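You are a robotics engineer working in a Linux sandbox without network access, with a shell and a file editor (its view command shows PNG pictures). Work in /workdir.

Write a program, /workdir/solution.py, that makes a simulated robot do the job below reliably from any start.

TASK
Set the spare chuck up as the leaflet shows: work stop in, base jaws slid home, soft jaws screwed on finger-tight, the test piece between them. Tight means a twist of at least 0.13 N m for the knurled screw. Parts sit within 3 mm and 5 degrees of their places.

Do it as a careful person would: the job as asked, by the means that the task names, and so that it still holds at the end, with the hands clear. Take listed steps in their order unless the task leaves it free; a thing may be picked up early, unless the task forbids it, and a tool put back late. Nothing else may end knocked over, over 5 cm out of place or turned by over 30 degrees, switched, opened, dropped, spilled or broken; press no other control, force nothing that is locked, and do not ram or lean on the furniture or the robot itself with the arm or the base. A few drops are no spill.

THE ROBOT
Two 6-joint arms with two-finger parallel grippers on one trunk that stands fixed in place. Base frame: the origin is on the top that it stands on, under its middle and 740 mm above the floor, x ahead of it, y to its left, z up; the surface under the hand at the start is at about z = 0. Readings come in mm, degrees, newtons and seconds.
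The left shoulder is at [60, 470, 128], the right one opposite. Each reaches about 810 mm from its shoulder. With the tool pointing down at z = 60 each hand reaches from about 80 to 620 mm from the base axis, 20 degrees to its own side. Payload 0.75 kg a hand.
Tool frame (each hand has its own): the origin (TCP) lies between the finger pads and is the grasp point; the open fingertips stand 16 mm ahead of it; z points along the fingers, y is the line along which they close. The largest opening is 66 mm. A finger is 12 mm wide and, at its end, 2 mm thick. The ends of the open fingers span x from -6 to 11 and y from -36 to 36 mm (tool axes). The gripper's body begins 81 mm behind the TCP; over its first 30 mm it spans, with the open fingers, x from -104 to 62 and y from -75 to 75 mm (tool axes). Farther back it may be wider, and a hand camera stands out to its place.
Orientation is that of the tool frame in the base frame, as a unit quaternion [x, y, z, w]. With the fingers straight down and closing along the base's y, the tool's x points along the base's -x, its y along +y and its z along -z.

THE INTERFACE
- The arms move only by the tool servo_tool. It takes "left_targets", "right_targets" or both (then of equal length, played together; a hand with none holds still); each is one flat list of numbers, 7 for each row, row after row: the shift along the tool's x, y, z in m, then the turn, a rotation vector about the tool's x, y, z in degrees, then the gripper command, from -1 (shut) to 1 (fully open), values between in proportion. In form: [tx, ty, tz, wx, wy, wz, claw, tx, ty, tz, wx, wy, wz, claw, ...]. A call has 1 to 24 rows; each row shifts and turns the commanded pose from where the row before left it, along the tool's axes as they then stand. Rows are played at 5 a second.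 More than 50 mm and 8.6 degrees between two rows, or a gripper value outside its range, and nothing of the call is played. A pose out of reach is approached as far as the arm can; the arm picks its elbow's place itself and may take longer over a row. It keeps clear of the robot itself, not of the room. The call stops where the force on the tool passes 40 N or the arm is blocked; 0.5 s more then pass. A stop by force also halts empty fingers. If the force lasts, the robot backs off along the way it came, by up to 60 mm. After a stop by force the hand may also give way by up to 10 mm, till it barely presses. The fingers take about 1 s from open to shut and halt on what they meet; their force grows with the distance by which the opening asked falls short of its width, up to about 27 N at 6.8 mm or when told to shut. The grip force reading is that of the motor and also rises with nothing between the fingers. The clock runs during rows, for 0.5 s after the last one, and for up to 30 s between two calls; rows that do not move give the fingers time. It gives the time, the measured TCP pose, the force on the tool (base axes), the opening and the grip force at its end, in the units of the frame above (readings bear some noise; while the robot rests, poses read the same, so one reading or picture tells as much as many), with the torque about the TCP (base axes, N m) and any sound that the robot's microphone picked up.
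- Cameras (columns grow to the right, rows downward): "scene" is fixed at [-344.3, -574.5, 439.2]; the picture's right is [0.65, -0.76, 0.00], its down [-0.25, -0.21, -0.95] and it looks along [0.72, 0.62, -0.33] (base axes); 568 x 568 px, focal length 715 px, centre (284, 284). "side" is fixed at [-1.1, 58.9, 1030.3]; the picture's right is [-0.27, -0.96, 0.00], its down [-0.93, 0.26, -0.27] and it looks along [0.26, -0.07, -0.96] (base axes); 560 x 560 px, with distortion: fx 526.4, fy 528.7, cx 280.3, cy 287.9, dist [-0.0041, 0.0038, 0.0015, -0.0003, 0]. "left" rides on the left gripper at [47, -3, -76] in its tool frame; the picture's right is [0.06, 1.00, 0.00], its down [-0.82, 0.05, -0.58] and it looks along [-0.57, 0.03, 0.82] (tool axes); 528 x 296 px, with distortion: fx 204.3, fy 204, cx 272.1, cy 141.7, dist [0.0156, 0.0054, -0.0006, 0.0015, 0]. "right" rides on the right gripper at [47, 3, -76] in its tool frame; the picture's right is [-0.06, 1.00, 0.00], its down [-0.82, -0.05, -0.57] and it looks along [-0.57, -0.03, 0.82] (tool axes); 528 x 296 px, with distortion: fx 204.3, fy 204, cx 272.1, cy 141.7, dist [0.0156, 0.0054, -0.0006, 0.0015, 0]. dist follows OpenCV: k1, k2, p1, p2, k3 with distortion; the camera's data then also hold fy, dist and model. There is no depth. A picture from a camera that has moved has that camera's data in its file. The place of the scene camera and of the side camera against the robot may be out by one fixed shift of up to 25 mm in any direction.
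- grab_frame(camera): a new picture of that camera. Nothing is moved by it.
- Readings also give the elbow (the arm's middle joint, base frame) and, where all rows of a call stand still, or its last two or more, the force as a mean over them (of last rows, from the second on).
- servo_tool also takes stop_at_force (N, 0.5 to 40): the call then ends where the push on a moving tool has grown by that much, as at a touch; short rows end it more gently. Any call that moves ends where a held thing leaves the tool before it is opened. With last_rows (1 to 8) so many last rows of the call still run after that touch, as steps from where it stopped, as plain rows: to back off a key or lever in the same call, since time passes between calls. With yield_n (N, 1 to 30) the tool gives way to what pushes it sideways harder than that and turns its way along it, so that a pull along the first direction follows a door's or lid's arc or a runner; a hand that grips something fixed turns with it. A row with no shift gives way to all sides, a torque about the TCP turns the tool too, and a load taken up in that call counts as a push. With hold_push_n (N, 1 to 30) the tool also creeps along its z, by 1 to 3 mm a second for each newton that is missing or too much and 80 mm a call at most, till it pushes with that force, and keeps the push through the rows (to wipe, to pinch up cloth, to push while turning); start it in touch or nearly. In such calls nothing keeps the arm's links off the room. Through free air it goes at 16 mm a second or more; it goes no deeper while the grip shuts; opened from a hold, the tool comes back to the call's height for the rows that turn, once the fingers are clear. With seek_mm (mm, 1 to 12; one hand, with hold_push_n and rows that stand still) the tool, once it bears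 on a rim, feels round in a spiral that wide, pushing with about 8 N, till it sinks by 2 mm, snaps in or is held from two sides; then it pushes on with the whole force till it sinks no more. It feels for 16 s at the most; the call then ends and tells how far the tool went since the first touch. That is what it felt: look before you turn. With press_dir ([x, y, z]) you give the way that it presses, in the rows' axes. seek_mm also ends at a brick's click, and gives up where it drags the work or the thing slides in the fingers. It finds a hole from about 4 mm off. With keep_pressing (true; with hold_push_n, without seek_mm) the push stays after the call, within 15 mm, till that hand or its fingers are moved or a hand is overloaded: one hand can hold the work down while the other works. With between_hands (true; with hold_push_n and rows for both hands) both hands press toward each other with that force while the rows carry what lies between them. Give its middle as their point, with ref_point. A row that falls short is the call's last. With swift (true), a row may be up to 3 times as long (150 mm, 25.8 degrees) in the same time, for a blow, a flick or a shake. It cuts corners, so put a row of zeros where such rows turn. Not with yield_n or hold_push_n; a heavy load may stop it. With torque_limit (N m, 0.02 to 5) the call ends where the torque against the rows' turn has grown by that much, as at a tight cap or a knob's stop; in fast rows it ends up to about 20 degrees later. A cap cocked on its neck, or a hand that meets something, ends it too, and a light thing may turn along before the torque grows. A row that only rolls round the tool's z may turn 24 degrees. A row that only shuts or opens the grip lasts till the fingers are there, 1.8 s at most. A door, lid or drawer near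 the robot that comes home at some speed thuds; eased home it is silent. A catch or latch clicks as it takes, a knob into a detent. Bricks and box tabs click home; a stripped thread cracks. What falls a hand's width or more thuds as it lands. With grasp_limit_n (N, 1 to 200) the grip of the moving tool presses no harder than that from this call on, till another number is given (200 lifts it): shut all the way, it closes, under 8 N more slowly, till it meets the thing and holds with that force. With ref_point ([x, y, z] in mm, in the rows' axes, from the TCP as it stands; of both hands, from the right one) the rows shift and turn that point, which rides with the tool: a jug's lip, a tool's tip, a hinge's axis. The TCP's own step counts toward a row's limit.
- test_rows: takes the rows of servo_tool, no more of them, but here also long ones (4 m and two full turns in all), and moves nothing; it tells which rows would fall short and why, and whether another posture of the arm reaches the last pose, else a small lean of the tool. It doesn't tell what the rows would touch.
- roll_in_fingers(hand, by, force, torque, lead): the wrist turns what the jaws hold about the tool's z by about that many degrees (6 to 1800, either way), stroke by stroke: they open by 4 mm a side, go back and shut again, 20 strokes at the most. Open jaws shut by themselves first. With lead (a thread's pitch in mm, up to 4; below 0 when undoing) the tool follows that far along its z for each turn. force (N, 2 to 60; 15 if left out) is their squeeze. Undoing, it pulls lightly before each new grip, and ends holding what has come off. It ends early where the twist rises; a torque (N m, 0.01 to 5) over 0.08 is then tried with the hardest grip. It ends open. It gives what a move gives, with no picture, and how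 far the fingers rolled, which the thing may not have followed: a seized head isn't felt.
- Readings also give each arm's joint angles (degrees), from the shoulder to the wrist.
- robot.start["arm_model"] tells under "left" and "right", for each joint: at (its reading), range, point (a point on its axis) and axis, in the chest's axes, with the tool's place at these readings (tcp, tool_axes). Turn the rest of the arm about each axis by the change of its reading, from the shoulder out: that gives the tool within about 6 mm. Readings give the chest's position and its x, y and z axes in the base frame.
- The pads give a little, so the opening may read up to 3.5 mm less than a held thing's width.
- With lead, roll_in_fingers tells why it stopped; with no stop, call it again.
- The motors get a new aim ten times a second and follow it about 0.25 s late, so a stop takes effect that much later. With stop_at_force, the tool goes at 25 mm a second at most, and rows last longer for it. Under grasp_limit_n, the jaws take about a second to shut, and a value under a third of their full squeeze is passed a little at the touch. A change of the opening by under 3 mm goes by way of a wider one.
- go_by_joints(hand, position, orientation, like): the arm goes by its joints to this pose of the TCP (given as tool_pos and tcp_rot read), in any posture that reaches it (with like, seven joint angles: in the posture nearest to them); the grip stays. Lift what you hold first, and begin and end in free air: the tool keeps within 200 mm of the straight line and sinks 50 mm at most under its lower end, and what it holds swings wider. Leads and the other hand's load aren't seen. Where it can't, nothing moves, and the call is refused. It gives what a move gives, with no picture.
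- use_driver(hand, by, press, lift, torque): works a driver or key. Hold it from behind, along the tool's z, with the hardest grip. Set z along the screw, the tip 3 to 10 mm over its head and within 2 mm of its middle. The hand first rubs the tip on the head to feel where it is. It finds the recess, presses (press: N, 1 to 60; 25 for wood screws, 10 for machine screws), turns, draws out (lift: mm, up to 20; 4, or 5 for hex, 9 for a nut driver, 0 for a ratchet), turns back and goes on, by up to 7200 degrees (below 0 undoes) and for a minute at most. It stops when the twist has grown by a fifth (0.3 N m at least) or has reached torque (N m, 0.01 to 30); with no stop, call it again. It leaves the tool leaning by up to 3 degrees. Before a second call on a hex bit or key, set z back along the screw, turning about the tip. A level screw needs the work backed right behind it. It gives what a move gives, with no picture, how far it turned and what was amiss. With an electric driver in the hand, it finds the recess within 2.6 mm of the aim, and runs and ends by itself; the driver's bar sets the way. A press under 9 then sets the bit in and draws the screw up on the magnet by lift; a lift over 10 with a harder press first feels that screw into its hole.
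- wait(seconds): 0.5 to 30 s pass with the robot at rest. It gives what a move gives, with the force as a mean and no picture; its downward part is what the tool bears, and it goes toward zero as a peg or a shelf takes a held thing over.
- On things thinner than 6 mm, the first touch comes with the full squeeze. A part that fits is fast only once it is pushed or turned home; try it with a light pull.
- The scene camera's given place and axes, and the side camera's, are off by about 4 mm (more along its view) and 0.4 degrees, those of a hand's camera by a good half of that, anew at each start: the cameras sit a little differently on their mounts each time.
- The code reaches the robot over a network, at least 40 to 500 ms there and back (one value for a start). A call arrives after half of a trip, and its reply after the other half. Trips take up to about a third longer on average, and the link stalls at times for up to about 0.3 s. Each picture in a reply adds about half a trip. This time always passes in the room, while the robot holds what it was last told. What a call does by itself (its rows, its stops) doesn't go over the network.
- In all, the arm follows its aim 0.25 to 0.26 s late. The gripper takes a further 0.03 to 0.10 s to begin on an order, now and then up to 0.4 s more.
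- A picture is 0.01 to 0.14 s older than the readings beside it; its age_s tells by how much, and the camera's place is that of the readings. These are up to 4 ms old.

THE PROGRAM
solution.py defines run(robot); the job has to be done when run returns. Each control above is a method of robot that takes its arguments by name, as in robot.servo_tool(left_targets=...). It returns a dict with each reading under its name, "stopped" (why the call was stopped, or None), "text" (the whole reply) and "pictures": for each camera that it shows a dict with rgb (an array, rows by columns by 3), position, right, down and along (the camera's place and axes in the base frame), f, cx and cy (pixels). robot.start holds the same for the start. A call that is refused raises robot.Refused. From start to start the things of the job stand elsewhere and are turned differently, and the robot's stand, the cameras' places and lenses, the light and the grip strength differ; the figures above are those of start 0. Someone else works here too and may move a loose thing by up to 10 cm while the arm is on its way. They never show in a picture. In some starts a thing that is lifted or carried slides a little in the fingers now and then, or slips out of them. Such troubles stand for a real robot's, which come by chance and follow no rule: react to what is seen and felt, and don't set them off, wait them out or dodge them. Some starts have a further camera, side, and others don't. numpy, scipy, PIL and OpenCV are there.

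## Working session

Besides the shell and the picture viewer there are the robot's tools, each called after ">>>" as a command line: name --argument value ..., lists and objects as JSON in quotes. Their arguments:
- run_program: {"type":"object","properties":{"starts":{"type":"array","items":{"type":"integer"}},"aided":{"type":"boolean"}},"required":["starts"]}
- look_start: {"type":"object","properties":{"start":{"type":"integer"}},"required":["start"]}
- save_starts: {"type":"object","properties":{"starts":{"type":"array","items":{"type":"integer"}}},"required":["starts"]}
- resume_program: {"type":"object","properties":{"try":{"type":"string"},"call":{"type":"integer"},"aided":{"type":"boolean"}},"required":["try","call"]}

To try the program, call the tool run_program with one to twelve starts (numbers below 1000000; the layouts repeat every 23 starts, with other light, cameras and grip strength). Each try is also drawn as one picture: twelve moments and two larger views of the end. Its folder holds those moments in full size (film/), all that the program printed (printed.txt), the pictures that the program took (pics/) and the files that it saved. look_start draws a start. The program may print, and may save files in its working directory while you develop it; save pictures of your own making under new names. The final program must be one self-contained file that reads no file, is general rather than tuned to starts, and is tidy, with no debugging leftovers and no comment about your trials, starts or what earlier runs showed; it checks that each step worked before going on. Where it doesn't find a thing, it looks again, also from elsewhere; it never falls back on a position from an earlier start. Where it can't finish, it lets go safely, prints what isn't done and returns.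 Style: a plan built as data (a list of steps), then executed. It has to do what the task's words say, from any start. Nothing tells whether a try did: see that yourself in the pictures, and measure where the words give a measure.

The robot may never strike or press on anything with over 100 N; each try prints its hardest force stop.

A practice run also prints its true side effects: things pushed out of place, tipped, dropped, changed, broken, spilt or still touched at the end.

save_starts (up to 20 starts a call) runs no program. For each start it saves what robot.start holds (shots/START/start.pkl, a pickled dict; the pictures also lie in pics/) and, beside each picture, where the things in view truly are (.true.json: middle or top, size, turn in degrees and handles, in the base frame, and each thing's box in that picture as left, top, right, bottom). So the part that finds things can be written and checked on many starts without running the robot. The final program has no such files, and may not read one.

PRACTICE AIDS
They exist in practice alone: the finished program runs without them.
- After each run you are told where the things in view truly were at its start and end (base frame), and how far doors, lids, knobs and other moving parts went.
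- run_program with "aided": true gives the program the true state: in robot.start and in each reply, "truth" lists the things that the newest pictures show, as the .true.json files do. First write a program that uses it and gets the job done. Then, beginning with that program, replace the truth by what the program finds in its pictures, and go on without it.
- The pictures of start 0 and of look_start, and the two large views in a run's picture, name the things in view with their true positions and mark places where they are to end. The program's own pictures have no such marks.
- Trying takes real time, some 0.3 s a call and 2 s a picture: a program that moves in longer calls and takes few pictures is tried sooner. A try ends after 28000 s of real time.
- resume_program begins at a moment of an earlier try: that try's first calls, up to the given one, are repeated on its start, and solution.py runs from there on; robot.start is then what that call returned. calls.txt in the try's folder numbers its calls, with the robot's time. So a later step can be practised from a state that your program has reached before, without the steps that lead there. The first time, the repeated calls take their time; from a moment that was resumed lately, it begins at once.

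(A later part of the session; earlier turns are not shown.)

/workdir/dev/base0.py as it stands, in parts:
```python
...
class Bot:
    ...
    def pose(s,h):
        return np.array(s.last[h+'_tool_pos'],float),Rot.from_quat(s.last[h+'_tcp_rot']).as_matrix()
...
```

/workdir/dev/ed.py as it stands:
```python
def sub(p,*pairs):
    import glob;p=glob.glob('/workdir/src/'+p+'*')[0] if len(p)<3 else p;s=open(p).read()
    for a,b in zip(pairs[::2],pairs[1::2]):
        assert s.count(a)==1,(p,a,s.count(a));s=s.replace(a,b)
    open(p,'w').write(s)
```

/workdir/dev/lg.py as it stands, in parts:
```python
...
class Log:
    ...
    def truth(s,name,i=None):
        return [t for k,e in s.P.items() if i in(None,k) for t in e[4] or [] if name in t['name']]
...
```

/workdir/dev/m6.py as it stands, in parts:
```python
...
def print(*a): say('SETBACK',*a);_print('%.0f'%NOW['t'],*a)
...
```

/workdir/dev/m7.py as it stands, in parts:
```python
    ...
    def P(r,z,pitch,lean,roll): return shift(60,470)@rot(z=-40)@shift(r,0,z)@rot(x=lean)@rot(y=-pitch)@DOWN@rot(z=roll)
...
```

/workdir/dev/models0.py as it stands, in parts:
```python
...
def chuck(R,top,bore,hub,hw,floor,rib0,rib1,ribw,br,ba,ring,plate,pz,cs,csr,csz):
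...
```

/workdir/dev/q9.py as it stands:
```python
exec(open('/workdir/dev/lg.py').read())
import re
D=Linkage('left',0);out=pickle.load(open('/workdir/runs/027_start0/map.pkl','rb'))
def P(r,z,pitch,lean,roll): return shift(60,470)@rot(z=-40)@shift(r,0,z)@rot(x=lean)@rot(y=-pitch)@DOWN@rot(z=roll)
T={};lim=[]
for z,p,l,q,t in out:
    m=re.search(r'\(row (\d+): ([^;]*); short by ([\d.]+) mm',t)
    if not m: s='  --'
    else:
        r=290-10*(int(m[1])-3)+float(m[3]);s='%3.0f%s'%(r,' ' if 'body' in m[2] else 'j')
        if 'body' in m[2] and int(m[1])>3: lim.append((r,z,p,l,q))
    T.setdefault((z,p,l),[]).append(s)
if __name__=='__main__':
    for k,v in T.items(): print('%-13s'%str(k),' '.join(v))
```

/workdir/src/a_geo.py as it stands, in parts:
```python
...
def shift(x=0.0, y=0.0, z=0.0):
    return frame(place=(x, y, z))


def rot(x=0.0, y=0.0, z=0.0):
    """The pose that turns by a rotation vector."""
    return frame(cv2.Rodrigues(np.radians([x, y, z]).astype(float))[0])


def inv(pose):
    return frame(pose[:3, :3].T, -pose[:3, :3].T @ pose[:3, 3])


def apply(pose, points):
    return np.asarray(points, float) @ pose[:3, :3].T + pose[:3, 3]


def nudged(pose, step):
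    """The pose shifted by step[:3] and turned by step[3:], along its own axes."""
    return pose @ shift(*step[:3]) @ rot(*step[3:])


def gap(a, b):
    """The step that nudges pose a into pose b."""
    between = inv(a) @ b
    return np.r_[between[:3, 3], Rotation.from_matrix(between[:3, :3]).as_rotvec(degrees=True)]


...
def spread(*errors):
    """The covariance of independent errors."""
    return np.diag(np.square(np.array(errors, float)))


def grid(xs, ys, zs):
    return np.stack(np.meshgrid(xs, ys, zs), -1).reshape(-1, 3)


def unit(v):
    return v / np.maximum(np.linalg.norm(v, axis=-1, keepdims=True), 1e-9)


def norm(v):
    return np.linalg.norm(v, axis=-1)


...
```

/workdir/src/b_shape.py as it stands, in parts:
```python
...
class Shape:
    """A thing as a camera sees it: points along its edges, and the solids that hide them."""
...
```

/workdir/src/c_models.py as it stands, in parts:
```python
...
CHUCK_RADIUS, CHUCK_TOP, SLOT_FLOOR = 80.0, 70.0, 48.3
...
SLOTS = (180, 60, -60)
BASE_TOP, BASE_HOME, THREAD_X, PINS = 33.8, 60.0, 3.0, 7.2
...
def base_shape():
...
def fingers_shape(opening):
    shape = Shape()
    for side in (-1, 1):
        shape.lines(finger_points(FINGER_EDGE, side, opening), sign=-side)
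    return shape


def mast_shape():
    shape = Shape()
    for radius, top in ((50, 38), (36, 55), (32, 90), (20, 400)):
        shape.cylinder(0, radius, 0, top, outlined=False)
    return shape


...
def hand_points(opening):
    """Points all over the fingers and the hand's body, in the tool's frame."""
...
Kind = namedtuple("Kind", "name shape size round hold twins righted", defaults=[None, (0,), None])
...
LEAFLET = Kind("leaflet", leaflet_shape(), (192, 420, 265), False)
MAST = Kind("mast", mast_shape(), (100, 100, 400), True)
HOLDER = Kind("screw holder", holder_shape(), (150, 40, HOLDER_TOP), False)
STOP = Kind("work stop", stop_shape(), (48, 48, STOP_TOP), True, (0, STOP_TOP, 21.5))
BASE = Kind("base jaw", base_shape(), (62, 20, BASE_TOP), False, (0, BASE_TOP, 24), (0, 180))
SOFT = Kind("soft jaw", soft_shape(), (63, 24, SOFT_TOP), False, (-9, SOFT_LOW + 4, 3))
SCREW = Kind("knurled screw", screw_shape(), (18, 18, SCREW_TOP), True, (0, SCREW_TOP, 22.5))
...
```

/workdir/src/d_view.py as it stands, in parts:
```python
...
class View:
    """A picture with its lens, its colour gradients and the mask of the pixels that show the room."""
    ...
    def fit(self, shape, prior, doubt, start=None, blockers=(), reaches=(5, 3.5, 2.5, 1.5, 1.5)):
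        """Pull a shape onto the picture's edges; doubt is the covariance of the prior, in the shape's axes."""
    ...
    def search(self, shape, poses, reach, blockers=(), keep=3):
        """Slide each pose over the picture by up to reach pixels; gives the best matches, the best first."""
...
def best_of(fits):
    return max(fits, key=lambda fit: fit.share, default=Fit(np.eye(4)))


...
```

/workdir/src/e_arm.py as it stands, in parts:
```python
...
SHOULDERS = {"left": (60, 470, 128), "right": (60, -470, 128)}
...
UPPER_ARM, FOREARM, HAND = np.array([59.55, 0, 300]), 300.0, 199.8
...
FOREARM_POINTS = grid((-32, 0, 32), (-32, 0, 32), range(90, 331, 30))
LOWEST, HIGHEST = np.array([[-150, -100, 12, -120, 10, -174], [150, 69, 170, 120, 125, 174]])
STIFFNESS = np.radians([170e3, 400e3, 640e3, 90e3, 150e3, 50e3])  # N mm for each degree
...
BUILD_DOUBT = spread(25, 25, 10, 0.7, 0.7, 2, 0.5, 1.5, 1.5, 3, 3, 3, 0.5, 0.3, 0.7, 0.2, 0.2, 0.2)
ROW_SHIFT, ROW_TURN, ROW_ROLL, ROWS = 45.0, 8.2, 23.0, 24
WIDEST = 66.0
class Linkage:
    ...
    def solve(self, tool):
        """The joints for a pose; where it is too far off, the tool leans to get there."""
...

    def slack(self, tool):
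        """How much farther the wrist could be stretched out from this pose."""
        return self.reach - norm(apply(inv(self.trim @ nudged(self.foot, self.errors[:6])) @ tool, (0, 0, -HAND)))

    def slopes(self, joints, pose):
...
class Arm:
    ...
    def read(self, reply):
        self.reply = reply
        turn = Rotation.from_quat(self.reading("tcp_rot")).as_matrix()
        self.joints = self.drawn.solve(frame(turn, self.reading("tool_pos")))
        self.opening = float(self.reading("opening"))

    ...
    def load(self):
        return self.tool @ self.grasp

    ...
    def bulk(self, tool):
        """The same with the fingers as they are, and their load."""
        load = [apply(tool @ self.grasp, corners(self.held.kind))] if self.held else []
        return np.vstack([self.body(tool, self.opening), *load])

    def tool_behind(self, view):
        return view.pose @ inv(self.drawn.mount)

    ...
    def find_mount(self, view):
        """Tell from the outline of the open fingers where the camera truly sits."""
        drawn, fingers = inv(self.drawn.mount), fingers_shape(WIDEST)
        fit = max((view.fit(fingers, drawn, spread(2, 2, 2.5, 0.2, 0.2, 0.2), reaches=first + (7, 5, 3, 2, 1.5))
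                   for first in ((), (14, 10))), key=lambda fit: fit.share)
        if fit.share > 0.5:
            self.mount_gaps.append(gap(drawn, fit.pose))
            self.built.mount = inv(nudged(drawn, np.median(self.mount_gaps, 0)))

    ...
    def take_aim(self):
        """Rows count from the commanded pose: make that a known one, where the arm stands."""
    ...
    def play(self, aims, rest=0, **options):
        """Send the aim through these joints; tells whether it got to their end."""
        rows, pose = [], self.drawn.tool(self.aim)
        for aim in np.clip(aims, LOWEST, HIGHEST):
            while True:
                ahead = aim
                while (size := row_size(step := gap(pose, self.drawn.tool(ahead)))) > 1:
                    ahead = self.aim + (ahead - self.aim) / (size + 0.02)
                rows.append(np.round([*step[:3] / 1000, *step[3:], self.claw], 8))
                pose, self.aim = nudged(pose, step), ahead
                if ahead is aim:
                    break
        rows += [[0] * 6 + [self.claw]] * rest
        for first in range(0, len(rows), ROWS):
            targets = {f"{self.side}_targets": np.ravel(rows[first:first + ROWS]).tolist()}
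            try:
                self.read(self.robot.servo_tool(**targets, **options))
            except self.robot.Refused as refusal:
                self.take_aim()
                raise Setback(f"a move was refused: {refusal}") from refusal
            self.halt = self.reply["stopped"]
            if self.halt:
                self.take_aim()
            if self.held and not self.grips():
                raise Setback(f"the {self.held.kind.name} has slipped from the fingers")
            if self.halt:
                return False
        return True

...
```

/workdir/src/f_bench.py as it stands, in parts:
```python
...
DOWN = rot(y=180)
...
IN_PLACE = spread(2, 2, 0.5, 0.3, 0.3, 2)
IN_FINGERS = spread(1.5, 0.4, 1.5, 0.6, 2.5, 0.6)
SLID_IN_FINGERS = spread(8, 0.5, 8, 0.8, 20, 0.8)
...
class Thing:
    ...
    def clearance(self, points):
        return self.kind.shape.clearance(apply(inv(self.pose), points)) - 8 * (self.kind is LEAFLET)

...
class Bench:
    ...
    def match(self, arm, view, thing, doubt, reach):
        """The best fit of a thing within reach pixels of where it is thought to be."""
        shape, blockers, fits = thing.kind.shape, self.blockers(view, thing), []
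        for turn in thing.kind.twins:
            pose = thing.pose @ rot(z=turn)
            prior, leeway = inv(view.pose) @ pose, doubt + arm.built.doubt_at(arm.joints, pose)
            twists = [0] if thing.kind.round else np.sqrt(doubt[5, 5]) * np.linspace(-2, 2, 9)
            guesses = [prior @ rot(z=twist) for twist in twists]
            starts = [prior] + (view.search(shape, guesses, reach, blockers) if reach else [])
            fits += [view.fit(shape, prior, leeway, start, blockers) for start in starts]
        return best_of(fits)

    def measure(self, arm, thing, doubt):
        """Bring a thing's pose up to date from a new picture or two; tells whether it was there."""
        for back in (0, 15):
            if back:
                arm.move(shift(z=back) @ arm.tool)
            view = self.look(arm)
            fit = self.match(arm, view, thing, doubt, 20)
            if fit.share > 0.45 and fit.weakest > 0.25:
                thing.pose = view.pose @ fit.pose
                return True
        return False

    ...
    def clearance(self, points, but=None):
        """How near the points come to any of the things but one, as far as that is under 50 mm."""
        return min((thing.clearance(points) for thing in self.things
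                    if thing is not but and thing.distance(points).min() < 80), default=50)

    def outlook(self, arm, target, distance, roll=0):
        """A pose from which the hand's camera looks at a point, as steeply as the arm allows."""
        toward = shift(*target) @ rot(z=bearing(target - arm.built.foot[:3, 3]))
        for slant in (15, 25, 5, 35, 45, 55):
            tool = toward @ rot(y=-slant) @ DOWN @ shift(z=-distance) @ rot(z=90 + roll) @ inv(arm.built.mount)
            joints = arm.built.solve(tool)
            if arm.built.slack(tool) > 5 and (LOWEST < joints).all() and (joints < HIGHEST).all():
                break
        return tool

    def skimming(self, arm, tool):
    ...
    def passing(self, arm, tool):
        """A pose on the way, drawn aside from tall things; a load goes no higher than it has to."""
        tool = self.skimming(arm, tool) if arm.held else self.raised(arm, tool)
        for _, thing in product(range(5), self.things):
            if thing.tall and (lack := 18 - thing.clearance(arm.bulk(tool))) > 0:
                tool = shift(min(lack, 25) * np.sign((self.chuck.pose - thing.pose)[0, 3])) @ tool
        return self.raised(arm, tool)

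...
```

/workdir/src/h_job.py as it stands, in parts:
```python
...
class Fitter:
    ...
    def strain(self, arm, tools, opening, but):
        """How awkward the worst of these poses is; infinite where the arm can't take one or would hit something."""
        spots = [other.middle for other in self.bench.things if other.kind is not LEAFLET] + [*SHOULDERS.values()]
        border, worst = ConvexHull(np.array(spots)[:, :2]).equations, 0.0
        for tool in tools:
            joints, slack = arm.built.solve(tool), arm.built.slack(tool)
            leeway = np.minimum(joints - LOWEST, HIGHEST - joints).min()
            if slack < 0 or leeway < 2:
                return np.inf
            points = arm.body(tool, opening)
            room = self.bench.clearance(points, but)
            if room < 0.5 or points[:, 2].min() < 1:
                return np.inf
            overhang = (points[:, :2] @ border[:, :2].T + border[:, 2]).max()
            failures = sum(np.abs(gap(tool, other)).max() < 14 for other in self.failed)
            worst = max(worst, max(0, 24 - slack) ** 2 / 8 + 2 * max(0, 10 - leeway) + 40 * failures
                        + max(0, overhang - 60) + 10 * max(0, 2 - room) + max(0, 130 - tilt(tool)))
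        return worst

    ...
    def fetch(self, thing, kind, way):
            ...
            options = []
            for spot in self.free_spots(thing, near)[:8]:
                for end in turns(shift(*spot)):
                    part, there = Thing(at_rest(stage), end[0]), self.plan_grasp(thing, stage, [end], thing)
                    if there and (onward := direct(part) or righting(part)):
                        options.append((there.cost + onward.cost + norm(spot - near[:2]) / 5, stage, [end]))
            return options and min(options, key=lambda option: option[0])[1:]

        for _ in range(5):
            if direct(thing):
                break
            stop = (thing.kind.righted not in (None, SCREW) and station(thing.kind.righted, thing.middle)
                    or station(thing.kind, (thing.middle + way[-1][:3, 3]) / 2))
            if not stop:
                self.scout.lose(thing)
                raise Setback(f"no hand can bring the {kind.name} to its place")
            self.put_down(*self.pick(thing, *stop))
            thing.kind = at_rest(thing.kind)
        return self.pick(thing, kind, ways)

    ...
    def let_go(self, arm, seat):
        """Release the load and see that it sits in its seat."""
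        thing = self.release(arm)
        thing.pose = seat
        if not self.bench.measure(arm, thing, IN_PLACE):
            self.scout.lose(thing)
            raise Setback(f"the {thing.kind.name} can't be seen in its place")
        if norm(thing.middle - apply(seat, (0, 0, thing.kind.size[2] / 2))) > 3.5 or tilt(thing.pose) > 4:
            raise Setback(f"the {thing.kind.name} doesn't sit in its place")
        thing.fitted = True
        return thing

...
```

View /workdir/v/a.png

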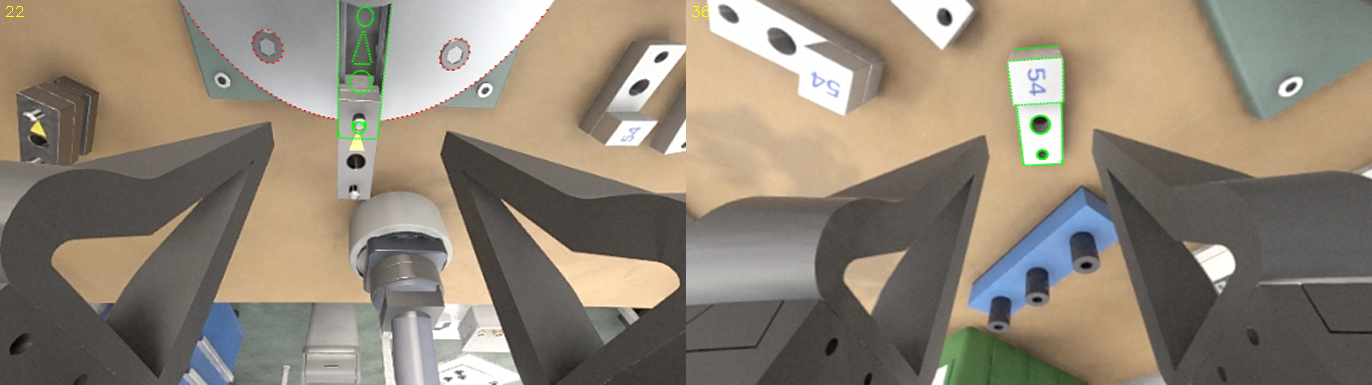

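```bash
cd /workdir; cat > dev/q13.py <<'EOF'
exec(open('/workdir/dev/lg.py').read())
def job(d):
    try: L=Log(d,1)
    except Exception: return ''
    o=[]
    for a in L.b.arms:
        drawn,fingers=inv(a.drawn.mount),fingers_shape(WIDEST);R=[];t=time.time()
        for i in [i for i in sorted(L.V) if L.V[i][2]==a.side and L.V[i][5]>64][:3]:
            p=dict(L.P[i][3]);p['rgb']=cv2.imdecode(p['rgb'],1);v=View(p)
            F=[v.fit(fingers,drawn,spread(3,3,3,.2,.2,.2),drawn@shift(*s),reaches=(7,5,3,2,1.5)) for s in grid((-4,-2,0),(-2.5,0,2.5),(-1,2,5))]
            b=best_of(F);g=gap(drawn,b.pose)[:3];rest=[f.share for f in F if norm(gap(b.pose,f.pose)[:3])>1.5]
            R.append((*g,b.share,max(rest,default=0),27-len(rest)))
        R=np.array(R);m=np.median(R[:,:3],0)
        o.append('%s d%.1f sd%.1f sh%.2f 2nd%.2f n%d'%(m,norm(m-gap(drawn,inv(a.built.mount))[:3]),norm(np.ptp(R[:,:3],axis=0)),R[:,3].min(),R[:,4].max(),R[:,5].min()))
    return L.name+' '+' | '.join(o)+' %.1fs'%(time.time()-t)
if __name__=='__main__':
    from multiprocessing import Pool
    print('\n'.join(Pool(2).map(job,sorted(glob.glob('/workdir/runs/02[046]_*')))))
EOF
python3 dev/q13.py; cat > dev/q14.py <<'EOF'
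import glob,re,numpy as np
D={}
for f in glob.glob('/workdir/runs/02[0246]_*/trace.txt'):
    prev=''
    for l in open(f):
        m=re.search(r'pic (\d+) measure ([a-z ]+) (\d\.\d+)/(\d\.\d+)',l)
        if m: D.setdefault((m[2],prev),[]).append((float(m[3]),float(m[4]),f[14:17]+'s'+f.split('start')[1][:-10]+':'+m[1]))
        elif '<' in l and 'move<measure' not in l: prev=re.search(r'<(\w+)',l)[1]
for k,v in sorted(D.items()):
    v.sort();print(k,len(v),'med %.2f'%v[len(v)//2][0],' '.join('%.2f/%.2f(%s)'%x for x in v if 0.45<x[0]<0.66)[:420])
EOF
python3 dev/q14.py
```

```text
020s1 [-3.4  0.4  2.4] d0.0 sd0.2 sh0.88 2nd0.69 n17 | [ 3.8 -0.5 -1.9] d0.0 sd0.1 sh0.78 2nd0.66 n2 1.0s
020s11 [-2.7 -0.2  2.8] d0.0 sd0.2 sh0.92 2nd0.67 n21 | [-4.   1.4  5. ] d0.0 sd0.1 sh0.88 2nd0.65 n21 1.1s
020s13 [-0.2 -0.7  0.9] d0.0 sd0.1 sh0.95 2nd0.48 n21 | [-1.1 -1.4 -3.6] d0.0 sd0.0 sh0.85 2nd0.73 n13 1.0s
020s2 [2.  1.4 1.7] d0.0 sd0.1 sh0.93 2nd0.72 n6 | [-1.7 -0.4  2.8] d0.0 sd0.1 sh0.82 2nd0.82 n21 1.0s
020s20 [-2.2 -0.4 -1.4] d0.0 sd0.1 sh0.94 2nd0.66 n20 | [-0.7 -2.9  2.1] d0.0 sd0.1 sh0.88 2nd0.63 n11 1.0s
020s22 [ 1.1 -1.4 -2. ] d0.0 sd0.1 sh0.88 2nd0.72 n18 | [0.6 3.8 2.1] d0.0 sd0.1 sh0.86 2nd0.49 n8 1.0s
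020s3 [-2.1 -1.1  3.2] d0.0 sd0.1 sh0.94 2nd0.67 n19 | [ 1.8 -1.  -1.2] d0.0 sd0.0 sh0.72 2nd0.70 n10 1.0s
020s6 [-1.1 -4.5  0.4] d0.0 sd0.1 sh0.84 2nd0.66 n6 | [ 3.2 -1.3 -0.9] d0.0 sd0.1 sh0.64 2nd0.56 n1 1.0s
020s8 [ 1.1 -0.3  3.1] d0.0 sd0.1 sh0.88 2nd0.48 n8 | [-0.3  0.2  3.7] d0.0 sd0.1 sh0.90 2nd0.52 n15 1.0s
020s9 [ 3.6 -0.  -8.6] d0.0 sd0.1 sh0.89 2nd0.76 n3 | [-3.4 -0.7  1. ] d0.0 sd0.1 sh0.83 2nd0.61 n19 1.0s
024s26 [-1.8 -1.   1.7] d0.0 sd0.1 sh0.93 2nd0.66 n23 | [ 1.9  0.2 -3.2] d0.0 sd0.0 sh0.77 2nd0.68 n8 1.0s
024s34 [-2.3 -0.2 -0. ] d0.0 sd0.1 sh0.96 2nd0.67 n21 | [ 2.5  0.2 -0.1] d0.0 sd0.0 sh0.84 2nd0.73 n3 1.0s
026s23 [-0.4  0.4  5. ] d0.0 sd0.1 sh0.93 2nd0.84 n13 | [-4.2 -1.8  5.2] d0.0 sd0.2 sh0.80 2nd0.65 n11 1.0s
026s28 [-0.2  1.1  3.4] d0.0 sd0.2 sh0.80 2nd0.84 n11 | [-2.7 -3.4  0.7] d0.0 sd0.1 sh0.87 2nd0.69 n10 1.0s
026s30 [ 0.1  3.8 -4. ] d0.0 sd0.1 sh0.95 2nd0.72 n6 | [-2.8  0.6  5. ] d0.0 sd0.0 sh0.85 2nd0.81 n22 1.0s
026s33 [-2.4  1.4  2. ] d0.0 sd0.1 sh0.84 2nd0.69 n19 | [-2.   1.5  3.9] d0.0 sd0.1 sh0.85 2nd0.47 n22 1.0s
026s35 [-1.3 -1.9 -2.6] d0.0 sd0.1 sh0.94 2nd0.46 n20 | [ 4.1 -1.7 -2.7] d0.0 sd0.1 sh0.82 2nd0.68 n1 1.0s
026s37 [ 1.6 -1.3  0.4] d0.0 sd0.2 sh0.90 2nd0.56 n10 | [-3.   0.3 -0.5] d0.0 sd0.0 sh0.89 2nd0.47 n21 1.0s
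026s38 [0.9 1.5 2.8] d0.0 sd0.1 sh0.87 2nd0.69 n10 | [-2.5 -3.  -0.8] d0.0 sd0.1 sh0.89 2nd0.60 n13 1.0s
026s39 [-0.1  1.4  0.8] d0.0 sd0.1 sh0.84 2nd0.67 n15 | [-3.  -0.9  2.8] d0.0 sd0.1 sh0.74 2nd0.75 n19 1.1s
026s40 [-1.8  2.4  3.3] d0.0 sd0.1 sh0.85 2nd0.64 n13 | [-1.7 -2.   1.8] d0.0 sd0.1 sh0.75 2nd0.67 n16 1.0s
026s41 [-1.1  1.6  2.7] d0.0 sd0.1 sh0.77 2nd0.67 n16 | [-4.6 -0.3  4.8] d0.1 sd0.1 sh0.75 2nd0.67 n13 1.0s
026s42 [-0.3  0.3  1.7] d0.0 sd0.1 sh0.95 2nd0.49 n18 | [-1.3 -1.6  0.7] d0.0 sd0.1 sh0.84 2nd0.71 n21 1.0s
026s44 [-1.2 -1.   2.6] d0.0 sd0.2 sh0.91 2nd0.60 n21 | [ 1.1 -1.8 -0.6] d0.0 sd0.1 sh0.84 2nd0.54 n12 1.0s
('base jaw', 'release') 44 med 0.77 0.51/0.30(026s41:23) 0.52/0.21(026s41:22) 0.61/0.52(026s28:22)
('base jaw', 'take') 70 med 0.82 0.50/0.33(026s44:42) 0.56/0.49(026s44:38) 0.64/0.53(026s28:27)
('knurled screw', 'approach') 227 med 0.93 
('knurled screw', 'leave') 133 med 0.94 
('knurled screw', 'release') 33 med 0.90 
('knurled screw', 'take') 33 med 0.95 
('soft jaw', 'release') 37 med 0.90 
('soft jaw', 'take') 53 med 0.92 
('test piece', 'release') 12 med 0.85 
('test piece', 'take') 23 med 0.58 0.56/0.14(024s26:108) 0.57/0.25(024s26:151) 0.58/0.10(024s26:109)
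('work stop', 'release') 15 med 0.94 
('work stop', 'take') 22 med 0.89 
```

```bash
cd /workdir && cat > dev/q10.py <<'EOF'
exec(open('/workdir/dev/q9.py').read().split("if __name__")[0])
lim=[x for x in lim if x[1]<100]
def limit(H,R,z,p,l,q,pts):
    A=apply(P(0,z,p,l,q),pts)-(60,470,0);A=apply(rot(z=40),A);A=A[(A[:,2]<H)&(abs(A[:,1])<R)]
    return (np.sqrt(R*R-A[:,1]**2)-A[:,0]).max() if len(A) else 0
for pts,H,R in ((hand_points(66),130,115),(np.vstack([grid(0,(-62,0,62),(-90,-45)),grid(0,(-35,35),16),grid(-70,0,-140)]),140,122)):
    T={}
    for x in lim: T.setdefault(x[1:4],[]).append('%3.0f'%(limit(H,R,*x[1:],pts)-x[0]))
    for k,v in T.items(): print('%-13s'%str(k),' '.join(v))
EOF
python3 dev/q10.py; python3 - <<'EOF'
import glob,json,numpy as np
o=[]
for s in range(23):
    D={}
    for f in glob.glob(f'/workdir/shots/{s}/**/*.true.json',recursive=True):
        T=json.load(open(f));T=T['things'] if isinstance(T,dict) else T
        for t in T: D[(t['name'],tuple(t['centre']))]=t
    for t in D.values():
        r=np.hypot(t['centre'][0]-60,abs(t['centre'][1])-470)
        if r<215: o.append((round(r),s,t['name'][:4]))
print(sorted(o))
EOF
```

```text
(40, -20, 0)    0   6   2   2   4  16  19   6   2   2   3  -4
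(40, 0, 0)     80  24  18  18  16  32  37  18  17  19  20  77
(40, 20, 0)    55  35  17  17  33  40  44  36  18  16  33  51
(40, 40, 0)     1  11  10  11  23  11   9  27  11  10  18   2
(80, -20, 0)    0   8   3   1  -0  -3  -0   3   1   3   4  -4
(80, 0, 0)     16  22  18  18  14   6  10  17  17  18  19  12
(80, 20, 0)    79  55  43  44  47  61  64  50  42  44  51  80
(80, 40, 0)    55  63  48  47  47  56  57  50  46  48  60  51
(40, 10, 25)   23  22  23  34  46  18  23  22  24
(40, -20, 0)    6  -1   1   1  -3  -4  -1  -1   1   1  -4   2
(40, 0, 0)    -16 -12   1   1 -16 -20 -15 -14  -0   2 -16 -19
(40, 20, 0)   -52  -2  -6  -6  -4 -12  -8  -1  -5  -7  -4 -56
(40, 40, 0)   -18  -6 -15 -14 -15 -38 -40 -11 -14 -15   1 -17
(80, -20, 0)    6   6   3   1  -3  -5  -2   0   1   3   2   2
(80, 0, 0)      0   9  19  19   3  -8  -4   6  18  19   6  -4
(80, 20, 0)   -28   9  16  17   5   0   3   8  15  17   5 -27
(80, 40, 0)   -50  12  23  22   9  11  12  12  21  23   9 -54
(40, 10, 25)   -2  10  -5 -14 -11 -15  -2  10  -4
[(150, 19, 'base'), (157, 21, 'base'), (170, 6, 'base'), (176, 1, 'base'), (176, 9, 'soft'), (180, 20, 'soft'), (182, 14, 'base'), (183, 12, 'base'), (187, 8, 'base'), (189, 22, 'base'), (194, 19, 'base'), (196, 13, 'base'), (209, 6, 'base'), (214, 20, 'base')]
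```

```bash
cd /workdir && cat > dev/q10.py <<'EOF'
exec(open('/workdir/dev/q9.py').read().split("if __name__")[0])
def limit(H,R,z,p,l,q,pts=hand_points(66)):
    A=apply(P(0,z,p,l,q),pts)-(60,470,0);A=apply(rot(z=40),A);A=A[(A[:,2]<H)&(abs(A[:,1])<R)]
    return (np.sqrt(R*R-A[:,1]**2)-A[:,0]).max() if len(A) else 0
res=[]
for H,R,H2,R2 in product((90,95,100,105,110,115),(112,116,120),(130,150,170,190),(30,40,50,60)):
    e=np.array([max(limit(H,R,*x[1:]),limit(H2,R2,*x[1:]),95)-x[0] for x in lim]);res.append((np.where(e<0,-4*e,e).mean(),H,R,H2,R2,e))
res.sort(key=lambda r:r[0])
for r in res[:4]: print(r[:5])
T={}
for x,e in zip(lim,res[0][5]): T.setdefault(x[1:4],[]).append('%3.0f'%e)
for k,v in T.items(): print('%-13s'%str(k),' '.join(v))
EOF
python3 dev/q10.py
```

```text
(np.float64(12.917354990296477), 90, 116, 150, 50)
(np.float64(13.141090600279014), 90, 116, 150, 40)
(np.float64(13.244895793262407), 90, 116, 150, 30)
(np.float64(13.306995536041155), 90, 116, 170, 40)
(40, -20, 0)    1   2  -1  -1   1  -1   2   3  -1  -1  -1  -3
(40, 0, 0)     15   2   1   1  -4  -5   0  -2  -0   2  -2  12
(40, 20, 0)    40  29   7   7  23  34  38  26   8   6  27  36
(40, 40, 0)     2  12  11  12  24   4   2  28  12  11  19   3
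(80, -20, 0)    1   3  -1  -1  -1  -2   1   2  -1  -1  -1  -3
(80, 0, 0)      4   3   0   1   1   0   4   4   0   0   0  -0
(80, 20, 0)    14  10   3   4   7   4   7  10   2   4   6  15
(80, 40, 0)    24  32  29  28  27  -9  -8  30  27  29  29  20
(140, 40, 0)   16  35  40  38  46  48  42  38  31  15
(40, 10, 25)    4  12  -6  33  13  19   4  12   8
(140, 10, 25)  -0  -2  -6  -3  -2  -1  -1
```

```bash
cd /workdir && python3 - <<'EOF'
exec(open('dev/ed.py').read())
sub('c','''def mast_shape():
    shape = Shape()
    for radius, top in ((50, 38), (36, 55), (32, 90), (20, 400)):
''','''def column_shape(*tiers):
    shape = Shape()
    for radius, top in tiers:
''',
'''MAST = Kind("mast", mast_shape(), (100, 100, 400), True)
''','''MAST = Kind("mast", column_shape((50, 38), (36, 55), (32, 90), (20, 400)), (100, 100, 400), True)
''',
'base_shape(), (62, 20, BASE_TOP), False','base_shape(), (62, 20, BASE_TOP + PINS), False')
sub('e','''LOWEST, HIGHEST =''','''FOOT = column_shape((116, 90), (40, 150))  # the room about its own foot that an arm won't take its hand into
LOWEST, HIGHEST =''',
'''    def tool_behind(self, view):''','''    def foot_room(self, tool):
        """How far the hand, at this pose, stays from the arm's own foot."""
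        tool = inv(shift(*SHOULDERS[self.side][:2])) @ self.drawn.tool(self.built.solve(tool))
        return FOOT.clearance(apply(tool, hand_points(WIDEST)))

    def leeway(self, tool):
        """How many degrees the joints are from their ends at this pose."""
        joints = self.built.solve(tool)
        return np.minimum(joints - LOWEST, HIGHEST - joints).min()

    def tool_behind(self, view):''',
'''        fit = max((view.fit(fingers, drawn, spread(2, 2, 2.5, 0.2, 0.2, 0.2), reaches=first + (7, 5, 3, 2, 1.5))
                   for first in ((), (14, 10))), key=lambda fit: fit.share)
''','''        fit = best_of(view.fit(fingers, drawn, MOUNT_DOUBT, drawn @ shift(*offset), reaches=(7, 5, 3, 2, 1.5))
                      for offset in grid((-4.5, -1.5, 1.5, 4.5), (-3, 0, 3), (-5, 0, 5)))
''',
'''ROW_SHIFT, ROW_TURN, ROW_ROLL, ROWS =''','''MOUNT_DOUBT = spread(3, 3, 3, 0.2, 0.2, 0.2)
ROW_SHIFT, ROW_TURN, ROW_ROLL, ROWS =''',
'''        rows += [[0] * 6 + [self.claw]] * rest
''','''        rows += [[0] * 6 + [self.claw]] * rest
        astray = False
''',
'''            if self.halt:
                self.take_aim()
''','''            astray |= "out of reach" in self.reply["text"]
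            if self.halt or astray:
                self.take_aim()
''')
sub('f','''        for slant in (15, 25, 5, 35, 45, 55):
            tool = toward @ rot(y=-slant) @ DOWN @ shift(z=-distance) @ rot(z=90 + roll) @ inv(arm.built.mount)
            joints = arm.built.solve(tool)
            if arm.built.slack(tool) > 5 and (LOWEST < joints).all() and (joints < HIGHEST).all():
                break
        return tool
''','''        tools = [toward @ rot(y=-slant) @ DOWN @ shift(z=-distance) @ rot(z=90 + roll) @ inv(arm.built.mount)
                 for slant in (15, 25, 5, 35, 45, 55, -10, -25, -40)]
        return max(tools, key=lambda tool: min(0, arm.built.slack(tool) - 5, arm.leeway(tool), arm.foot_room(tool) - 10,
                                               norm(arm.built.wrist(tool)[:2]) - 125))
''',
'''        for _, thing in product(range(5), self.things):
            if thing.tall and (lack := 18 - thing.clearance(arm.bulk(tool))) > 0:
                tool = shift(min(lack, 25) * np.sign((self.chuck.pose - thing.pose)[0, 3])) @ tool
''','''        for _ in range(5):
            tool = shift(*max(0, 8 - arm.foot_room(tool)) * unit((tool - arm.built.foot)[:2, 3])) @ tool
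            for thing in self.things:
                if thing.tall and (lack := 18 - thing.clearance(arm.bulk(tool))) > 0:
                    tool = shift(min(lack, 25) * np.sign((self.chuck.pose - thing.pose)[0, 3])) @ tool
''',
'''drawn aside from tall things; a load''','''drawn aside from the arm's foot and tall things; a load''',
'''IN_FINGERS = spread(1.5,''','''IN_SLOT = spread(20, 2, 0.5, 0.3, 1, 2)
IN_FINGERS = spread(1.5,''',
'''            guesses = [prior @ rot(z=twist) for twist in twists]
''','''            slides = range(-45, 46, 15) if doubt is IN_SLOT else [0]
            guesses = [prior @ shift(slide) @ rot(z=twist) for slide in slides for twist in twists]
''',
'fit.weakest > 0.25','fit.weakest > 0.35')
sub('e','''    def slack(self, tool):
        """How much farther the wrist could be stretched out from this pose."""
        return self.reach - norm(apply(inv(self.trim @ nudged(self.foot, self.errors[:6])) @ tool, (0, 0, -HAND)))
''','''    def wrist(self, tool):
        """Where the wrist is at this pose, from the shoulder."""
        return apply(inv(self.trim @ nudged(self.foot, self.errors[:6])) @ tool, (0, 0, -HAND))

    def slack(self, tool):
        """How much farther the wrist could be stretched out from this pose."""
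        return self.reach - norm(self.wrist(tool))
''')
sub('h','''            joints, slack = arm.built.solve(tool), arm.built.slack(tool)
            leeway = np.minimum(joints - LOWEST, HIGHEST - joints).min()
            if slack < 0 or leeway < 2:
''','''            slack, leeway = arm.built.slack(tool), min(arm.leeway(tool), arm.foot_room(tool) - 3)
            if slack < 0 or leeway < 2:
''',
'''        if not self.bench.measure(arm, thing, IN_PLACE):''','''        if not self.bench.measure(arm, thing, IN_PLACE if thing.kind.round else IN_SLOT):''')
EOF
awk 'length>120{print FILENAME": "FNR}' src/*.py; python3 dev/p1.py 0 1 | grep -E 'FAIL|down|^(1|6|9|12|14|19|20|21|22|8) '
cat > dev/q15.py <<'EOF'
# can the part below be sighted while the next one is held above it?
exec(open('/workdir/dev/lg.py').read())
import re
def job(run):
    L=Log(run,2);o=[];b=L.b;st=None
    for l in open(L.dir+'/trace.txt'):
        m=re.search(r'STEP (put a soft|set a screw).*slot (\d)',l)
        if m: st=SLOTS[int(m[2])-1];n=0
        m=re.search(r' pic (\d+) see_load (soft jaw|knurled screw) \d',l)
        if not m: continue
        n+=1
        if n>4: continue
        i=int(m[1]);k,kb,z=(SOFT,BASE,SLOT_FLOOR) if m[2][0]=='s' else (SCREW,SOFT,SLOT_FLOOR+BASE_TOP)
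        arm,view=L.view(i);ch=[e for e in L.EV if e[0]=='fit' and e[1]==i and e[2]=='chuck']
        if not ch: continue
        view.pose=b.chuck.pose@inv(ch[0][3][0]);f=max([e for e in L.EV if e[0]=='fit' and e[1]==i and e[2]==k.name],key=lambda e:e[3][1])
        S=b.chuck.pose@rot(z=st);below=Thing(kb,S@shift(60 if kb is BASE else 57.7,0,z));held=Thing(k,view.pose@f[3][0])
        if norm((held.middle-below.middle)[:2])>30: continue
        b.things=[b.chuck,below,held];fit=b.match(arm,view,below,IN_SLOT,20);p=(inv(S)@view.pose@fit.pose)[:3,3]
        T=[apply(inv(S)@L.off,t['centre']) for t in L.truth(kb.name,i)];T=[t for t in T if abs(t[1])<8 and 40<t[0]<110 and t[2]>60 and t[2]<z+25]
        o.append((kb.name,'%.2f/%.2f/%d e%.1f'%(fit.share,fit.weakest,fit.hits,p[0]-T[0][0] if T else 99)+('!%.0f'%T[0][0] if T and T[0][0]>63 else '')))
    return o
if __name__=='__main__':
    from multiprocessing import Pool
    R=sum(Pool(2).map(job,sys.argv[1:]),[])
    for n in ('base jaw','soft jaw'): print(n,'; '.join(x[1] for x in R if x[0]==n))
EOF
python3 dev/q15.py 026s{23,28,30,33,35,37,38,39,40,41}
```

```text
base jaw 0.90/0.32/19 e-0.4; 0.71/0.55/49 e-0.1; 0.92/0.31/12 e0.4; 0.90/0.39/18 e-0.8; 0.81/0.30/13 e-0.3; 0.91/0.00/29 e0.1; 0.88/0.31/14 e-0.4; 0.72/0.48/23 e-0.4; 0.94/0.42/16 e0.2; 0.00/0.00/0 e0.0; 0.62/0.45/33 e-0.4; 0.00/0.00/0 e-0.0; 0.93/0.23/13 e-0.1; 0.78/0.55/25 e0.0; 0.26/0.18/40 e67.7; 0.83/0.35/15 e-0.4; 0.73/0.39/19 e-0.9; 0.84/0.00/27 e0.3; 0.00/0.00/0 e-0.0; 0.84/0.72/54 e0.1; 0.95/0.44/19 e0.1; 0.00/0.00/0 e-6.0!66; 0.00/0.00/0 e-6.0!66; 0.00/0.00/0 e-4.4!66; 0.00/0.00/0 e-4.6!66; 0.00/0.00/0 e-0.0; 0.70/0.56/49 e-0.0; 0.45/0.25/9 e0.4; 0.55/0.34/11 e-37.3!94; 0.57/0.22/8 e-34.8!94; 0.64/0.40/9 e-35.6!94; 0.00/0.00/0 e-32.1!94
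soft jaw 0.71/0.64/119 e-0.2; 0.78/0.71/138 e0.1; 0.99/0.93/121 e0.1; 0.98/0.92/119 e-0.1; 0.86/0.75/198 e0.3; 0.98/0.91/124 e-0.7; 0.98/0.92/124 e-0.5; 1.00/0.94/111 e-0.1; 0.99/0.94/125 e-0.7; 0.98/0.89/79 e0.5; 0.93/0.72/103 e-0.7; 0.99/0.90/80 e0.8; 0.96/0.88/116 e-0.4; 0.98/0.86/82 e-0.0; 0.99/0.93/115 e0.4; 0.88/0.74/106 e-0.2; 0.88/0.79/164 e-0.8; 0.99/0.93/123 e0.2; 0.89/0.78/109 e0.3; 0.99/0.91/167 e-0.1; 0.98/0.91/121 e-0.2; 0.92/0.86/230 e-0.3; 0.87/0.79/109 e-0.2; 0.89/0.77/181 e-0.4multiprocessing.pool.RemoteTraceback: 
"""
Traceback (most recent call last):
  File "/workdir/dev/p1.py", line 43, in go
    try: step.action(job,*step.arguments)
         ~~~~~~~~~~~^^^^^^^^^^^^^^^^^^^^^
  File "<string>", line 50, in fit_test_piece
TypeError: w() got an unexpected keyword argument 'snug'
"""

The above exception was the direct cause of the following exception:

Traceback (most recent call last):
  File "/workdir/dev/p1.py", line 49, in <module>
    print('\n'.join(Pool(2).map(go,[(s,int(sys.argv[1])) for s in range(0,23,int(sys.argv[2]))])))
                    ~~~~~~~~~~~^^^^^^^^^^^^^^^^^^^^^^^^^^^^^^^^^^^^^^^^^^^^^^^^^^^^^^^^^^^^^^^^^
TypeError: w() got an unexpected keyword argument 'snug'
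```

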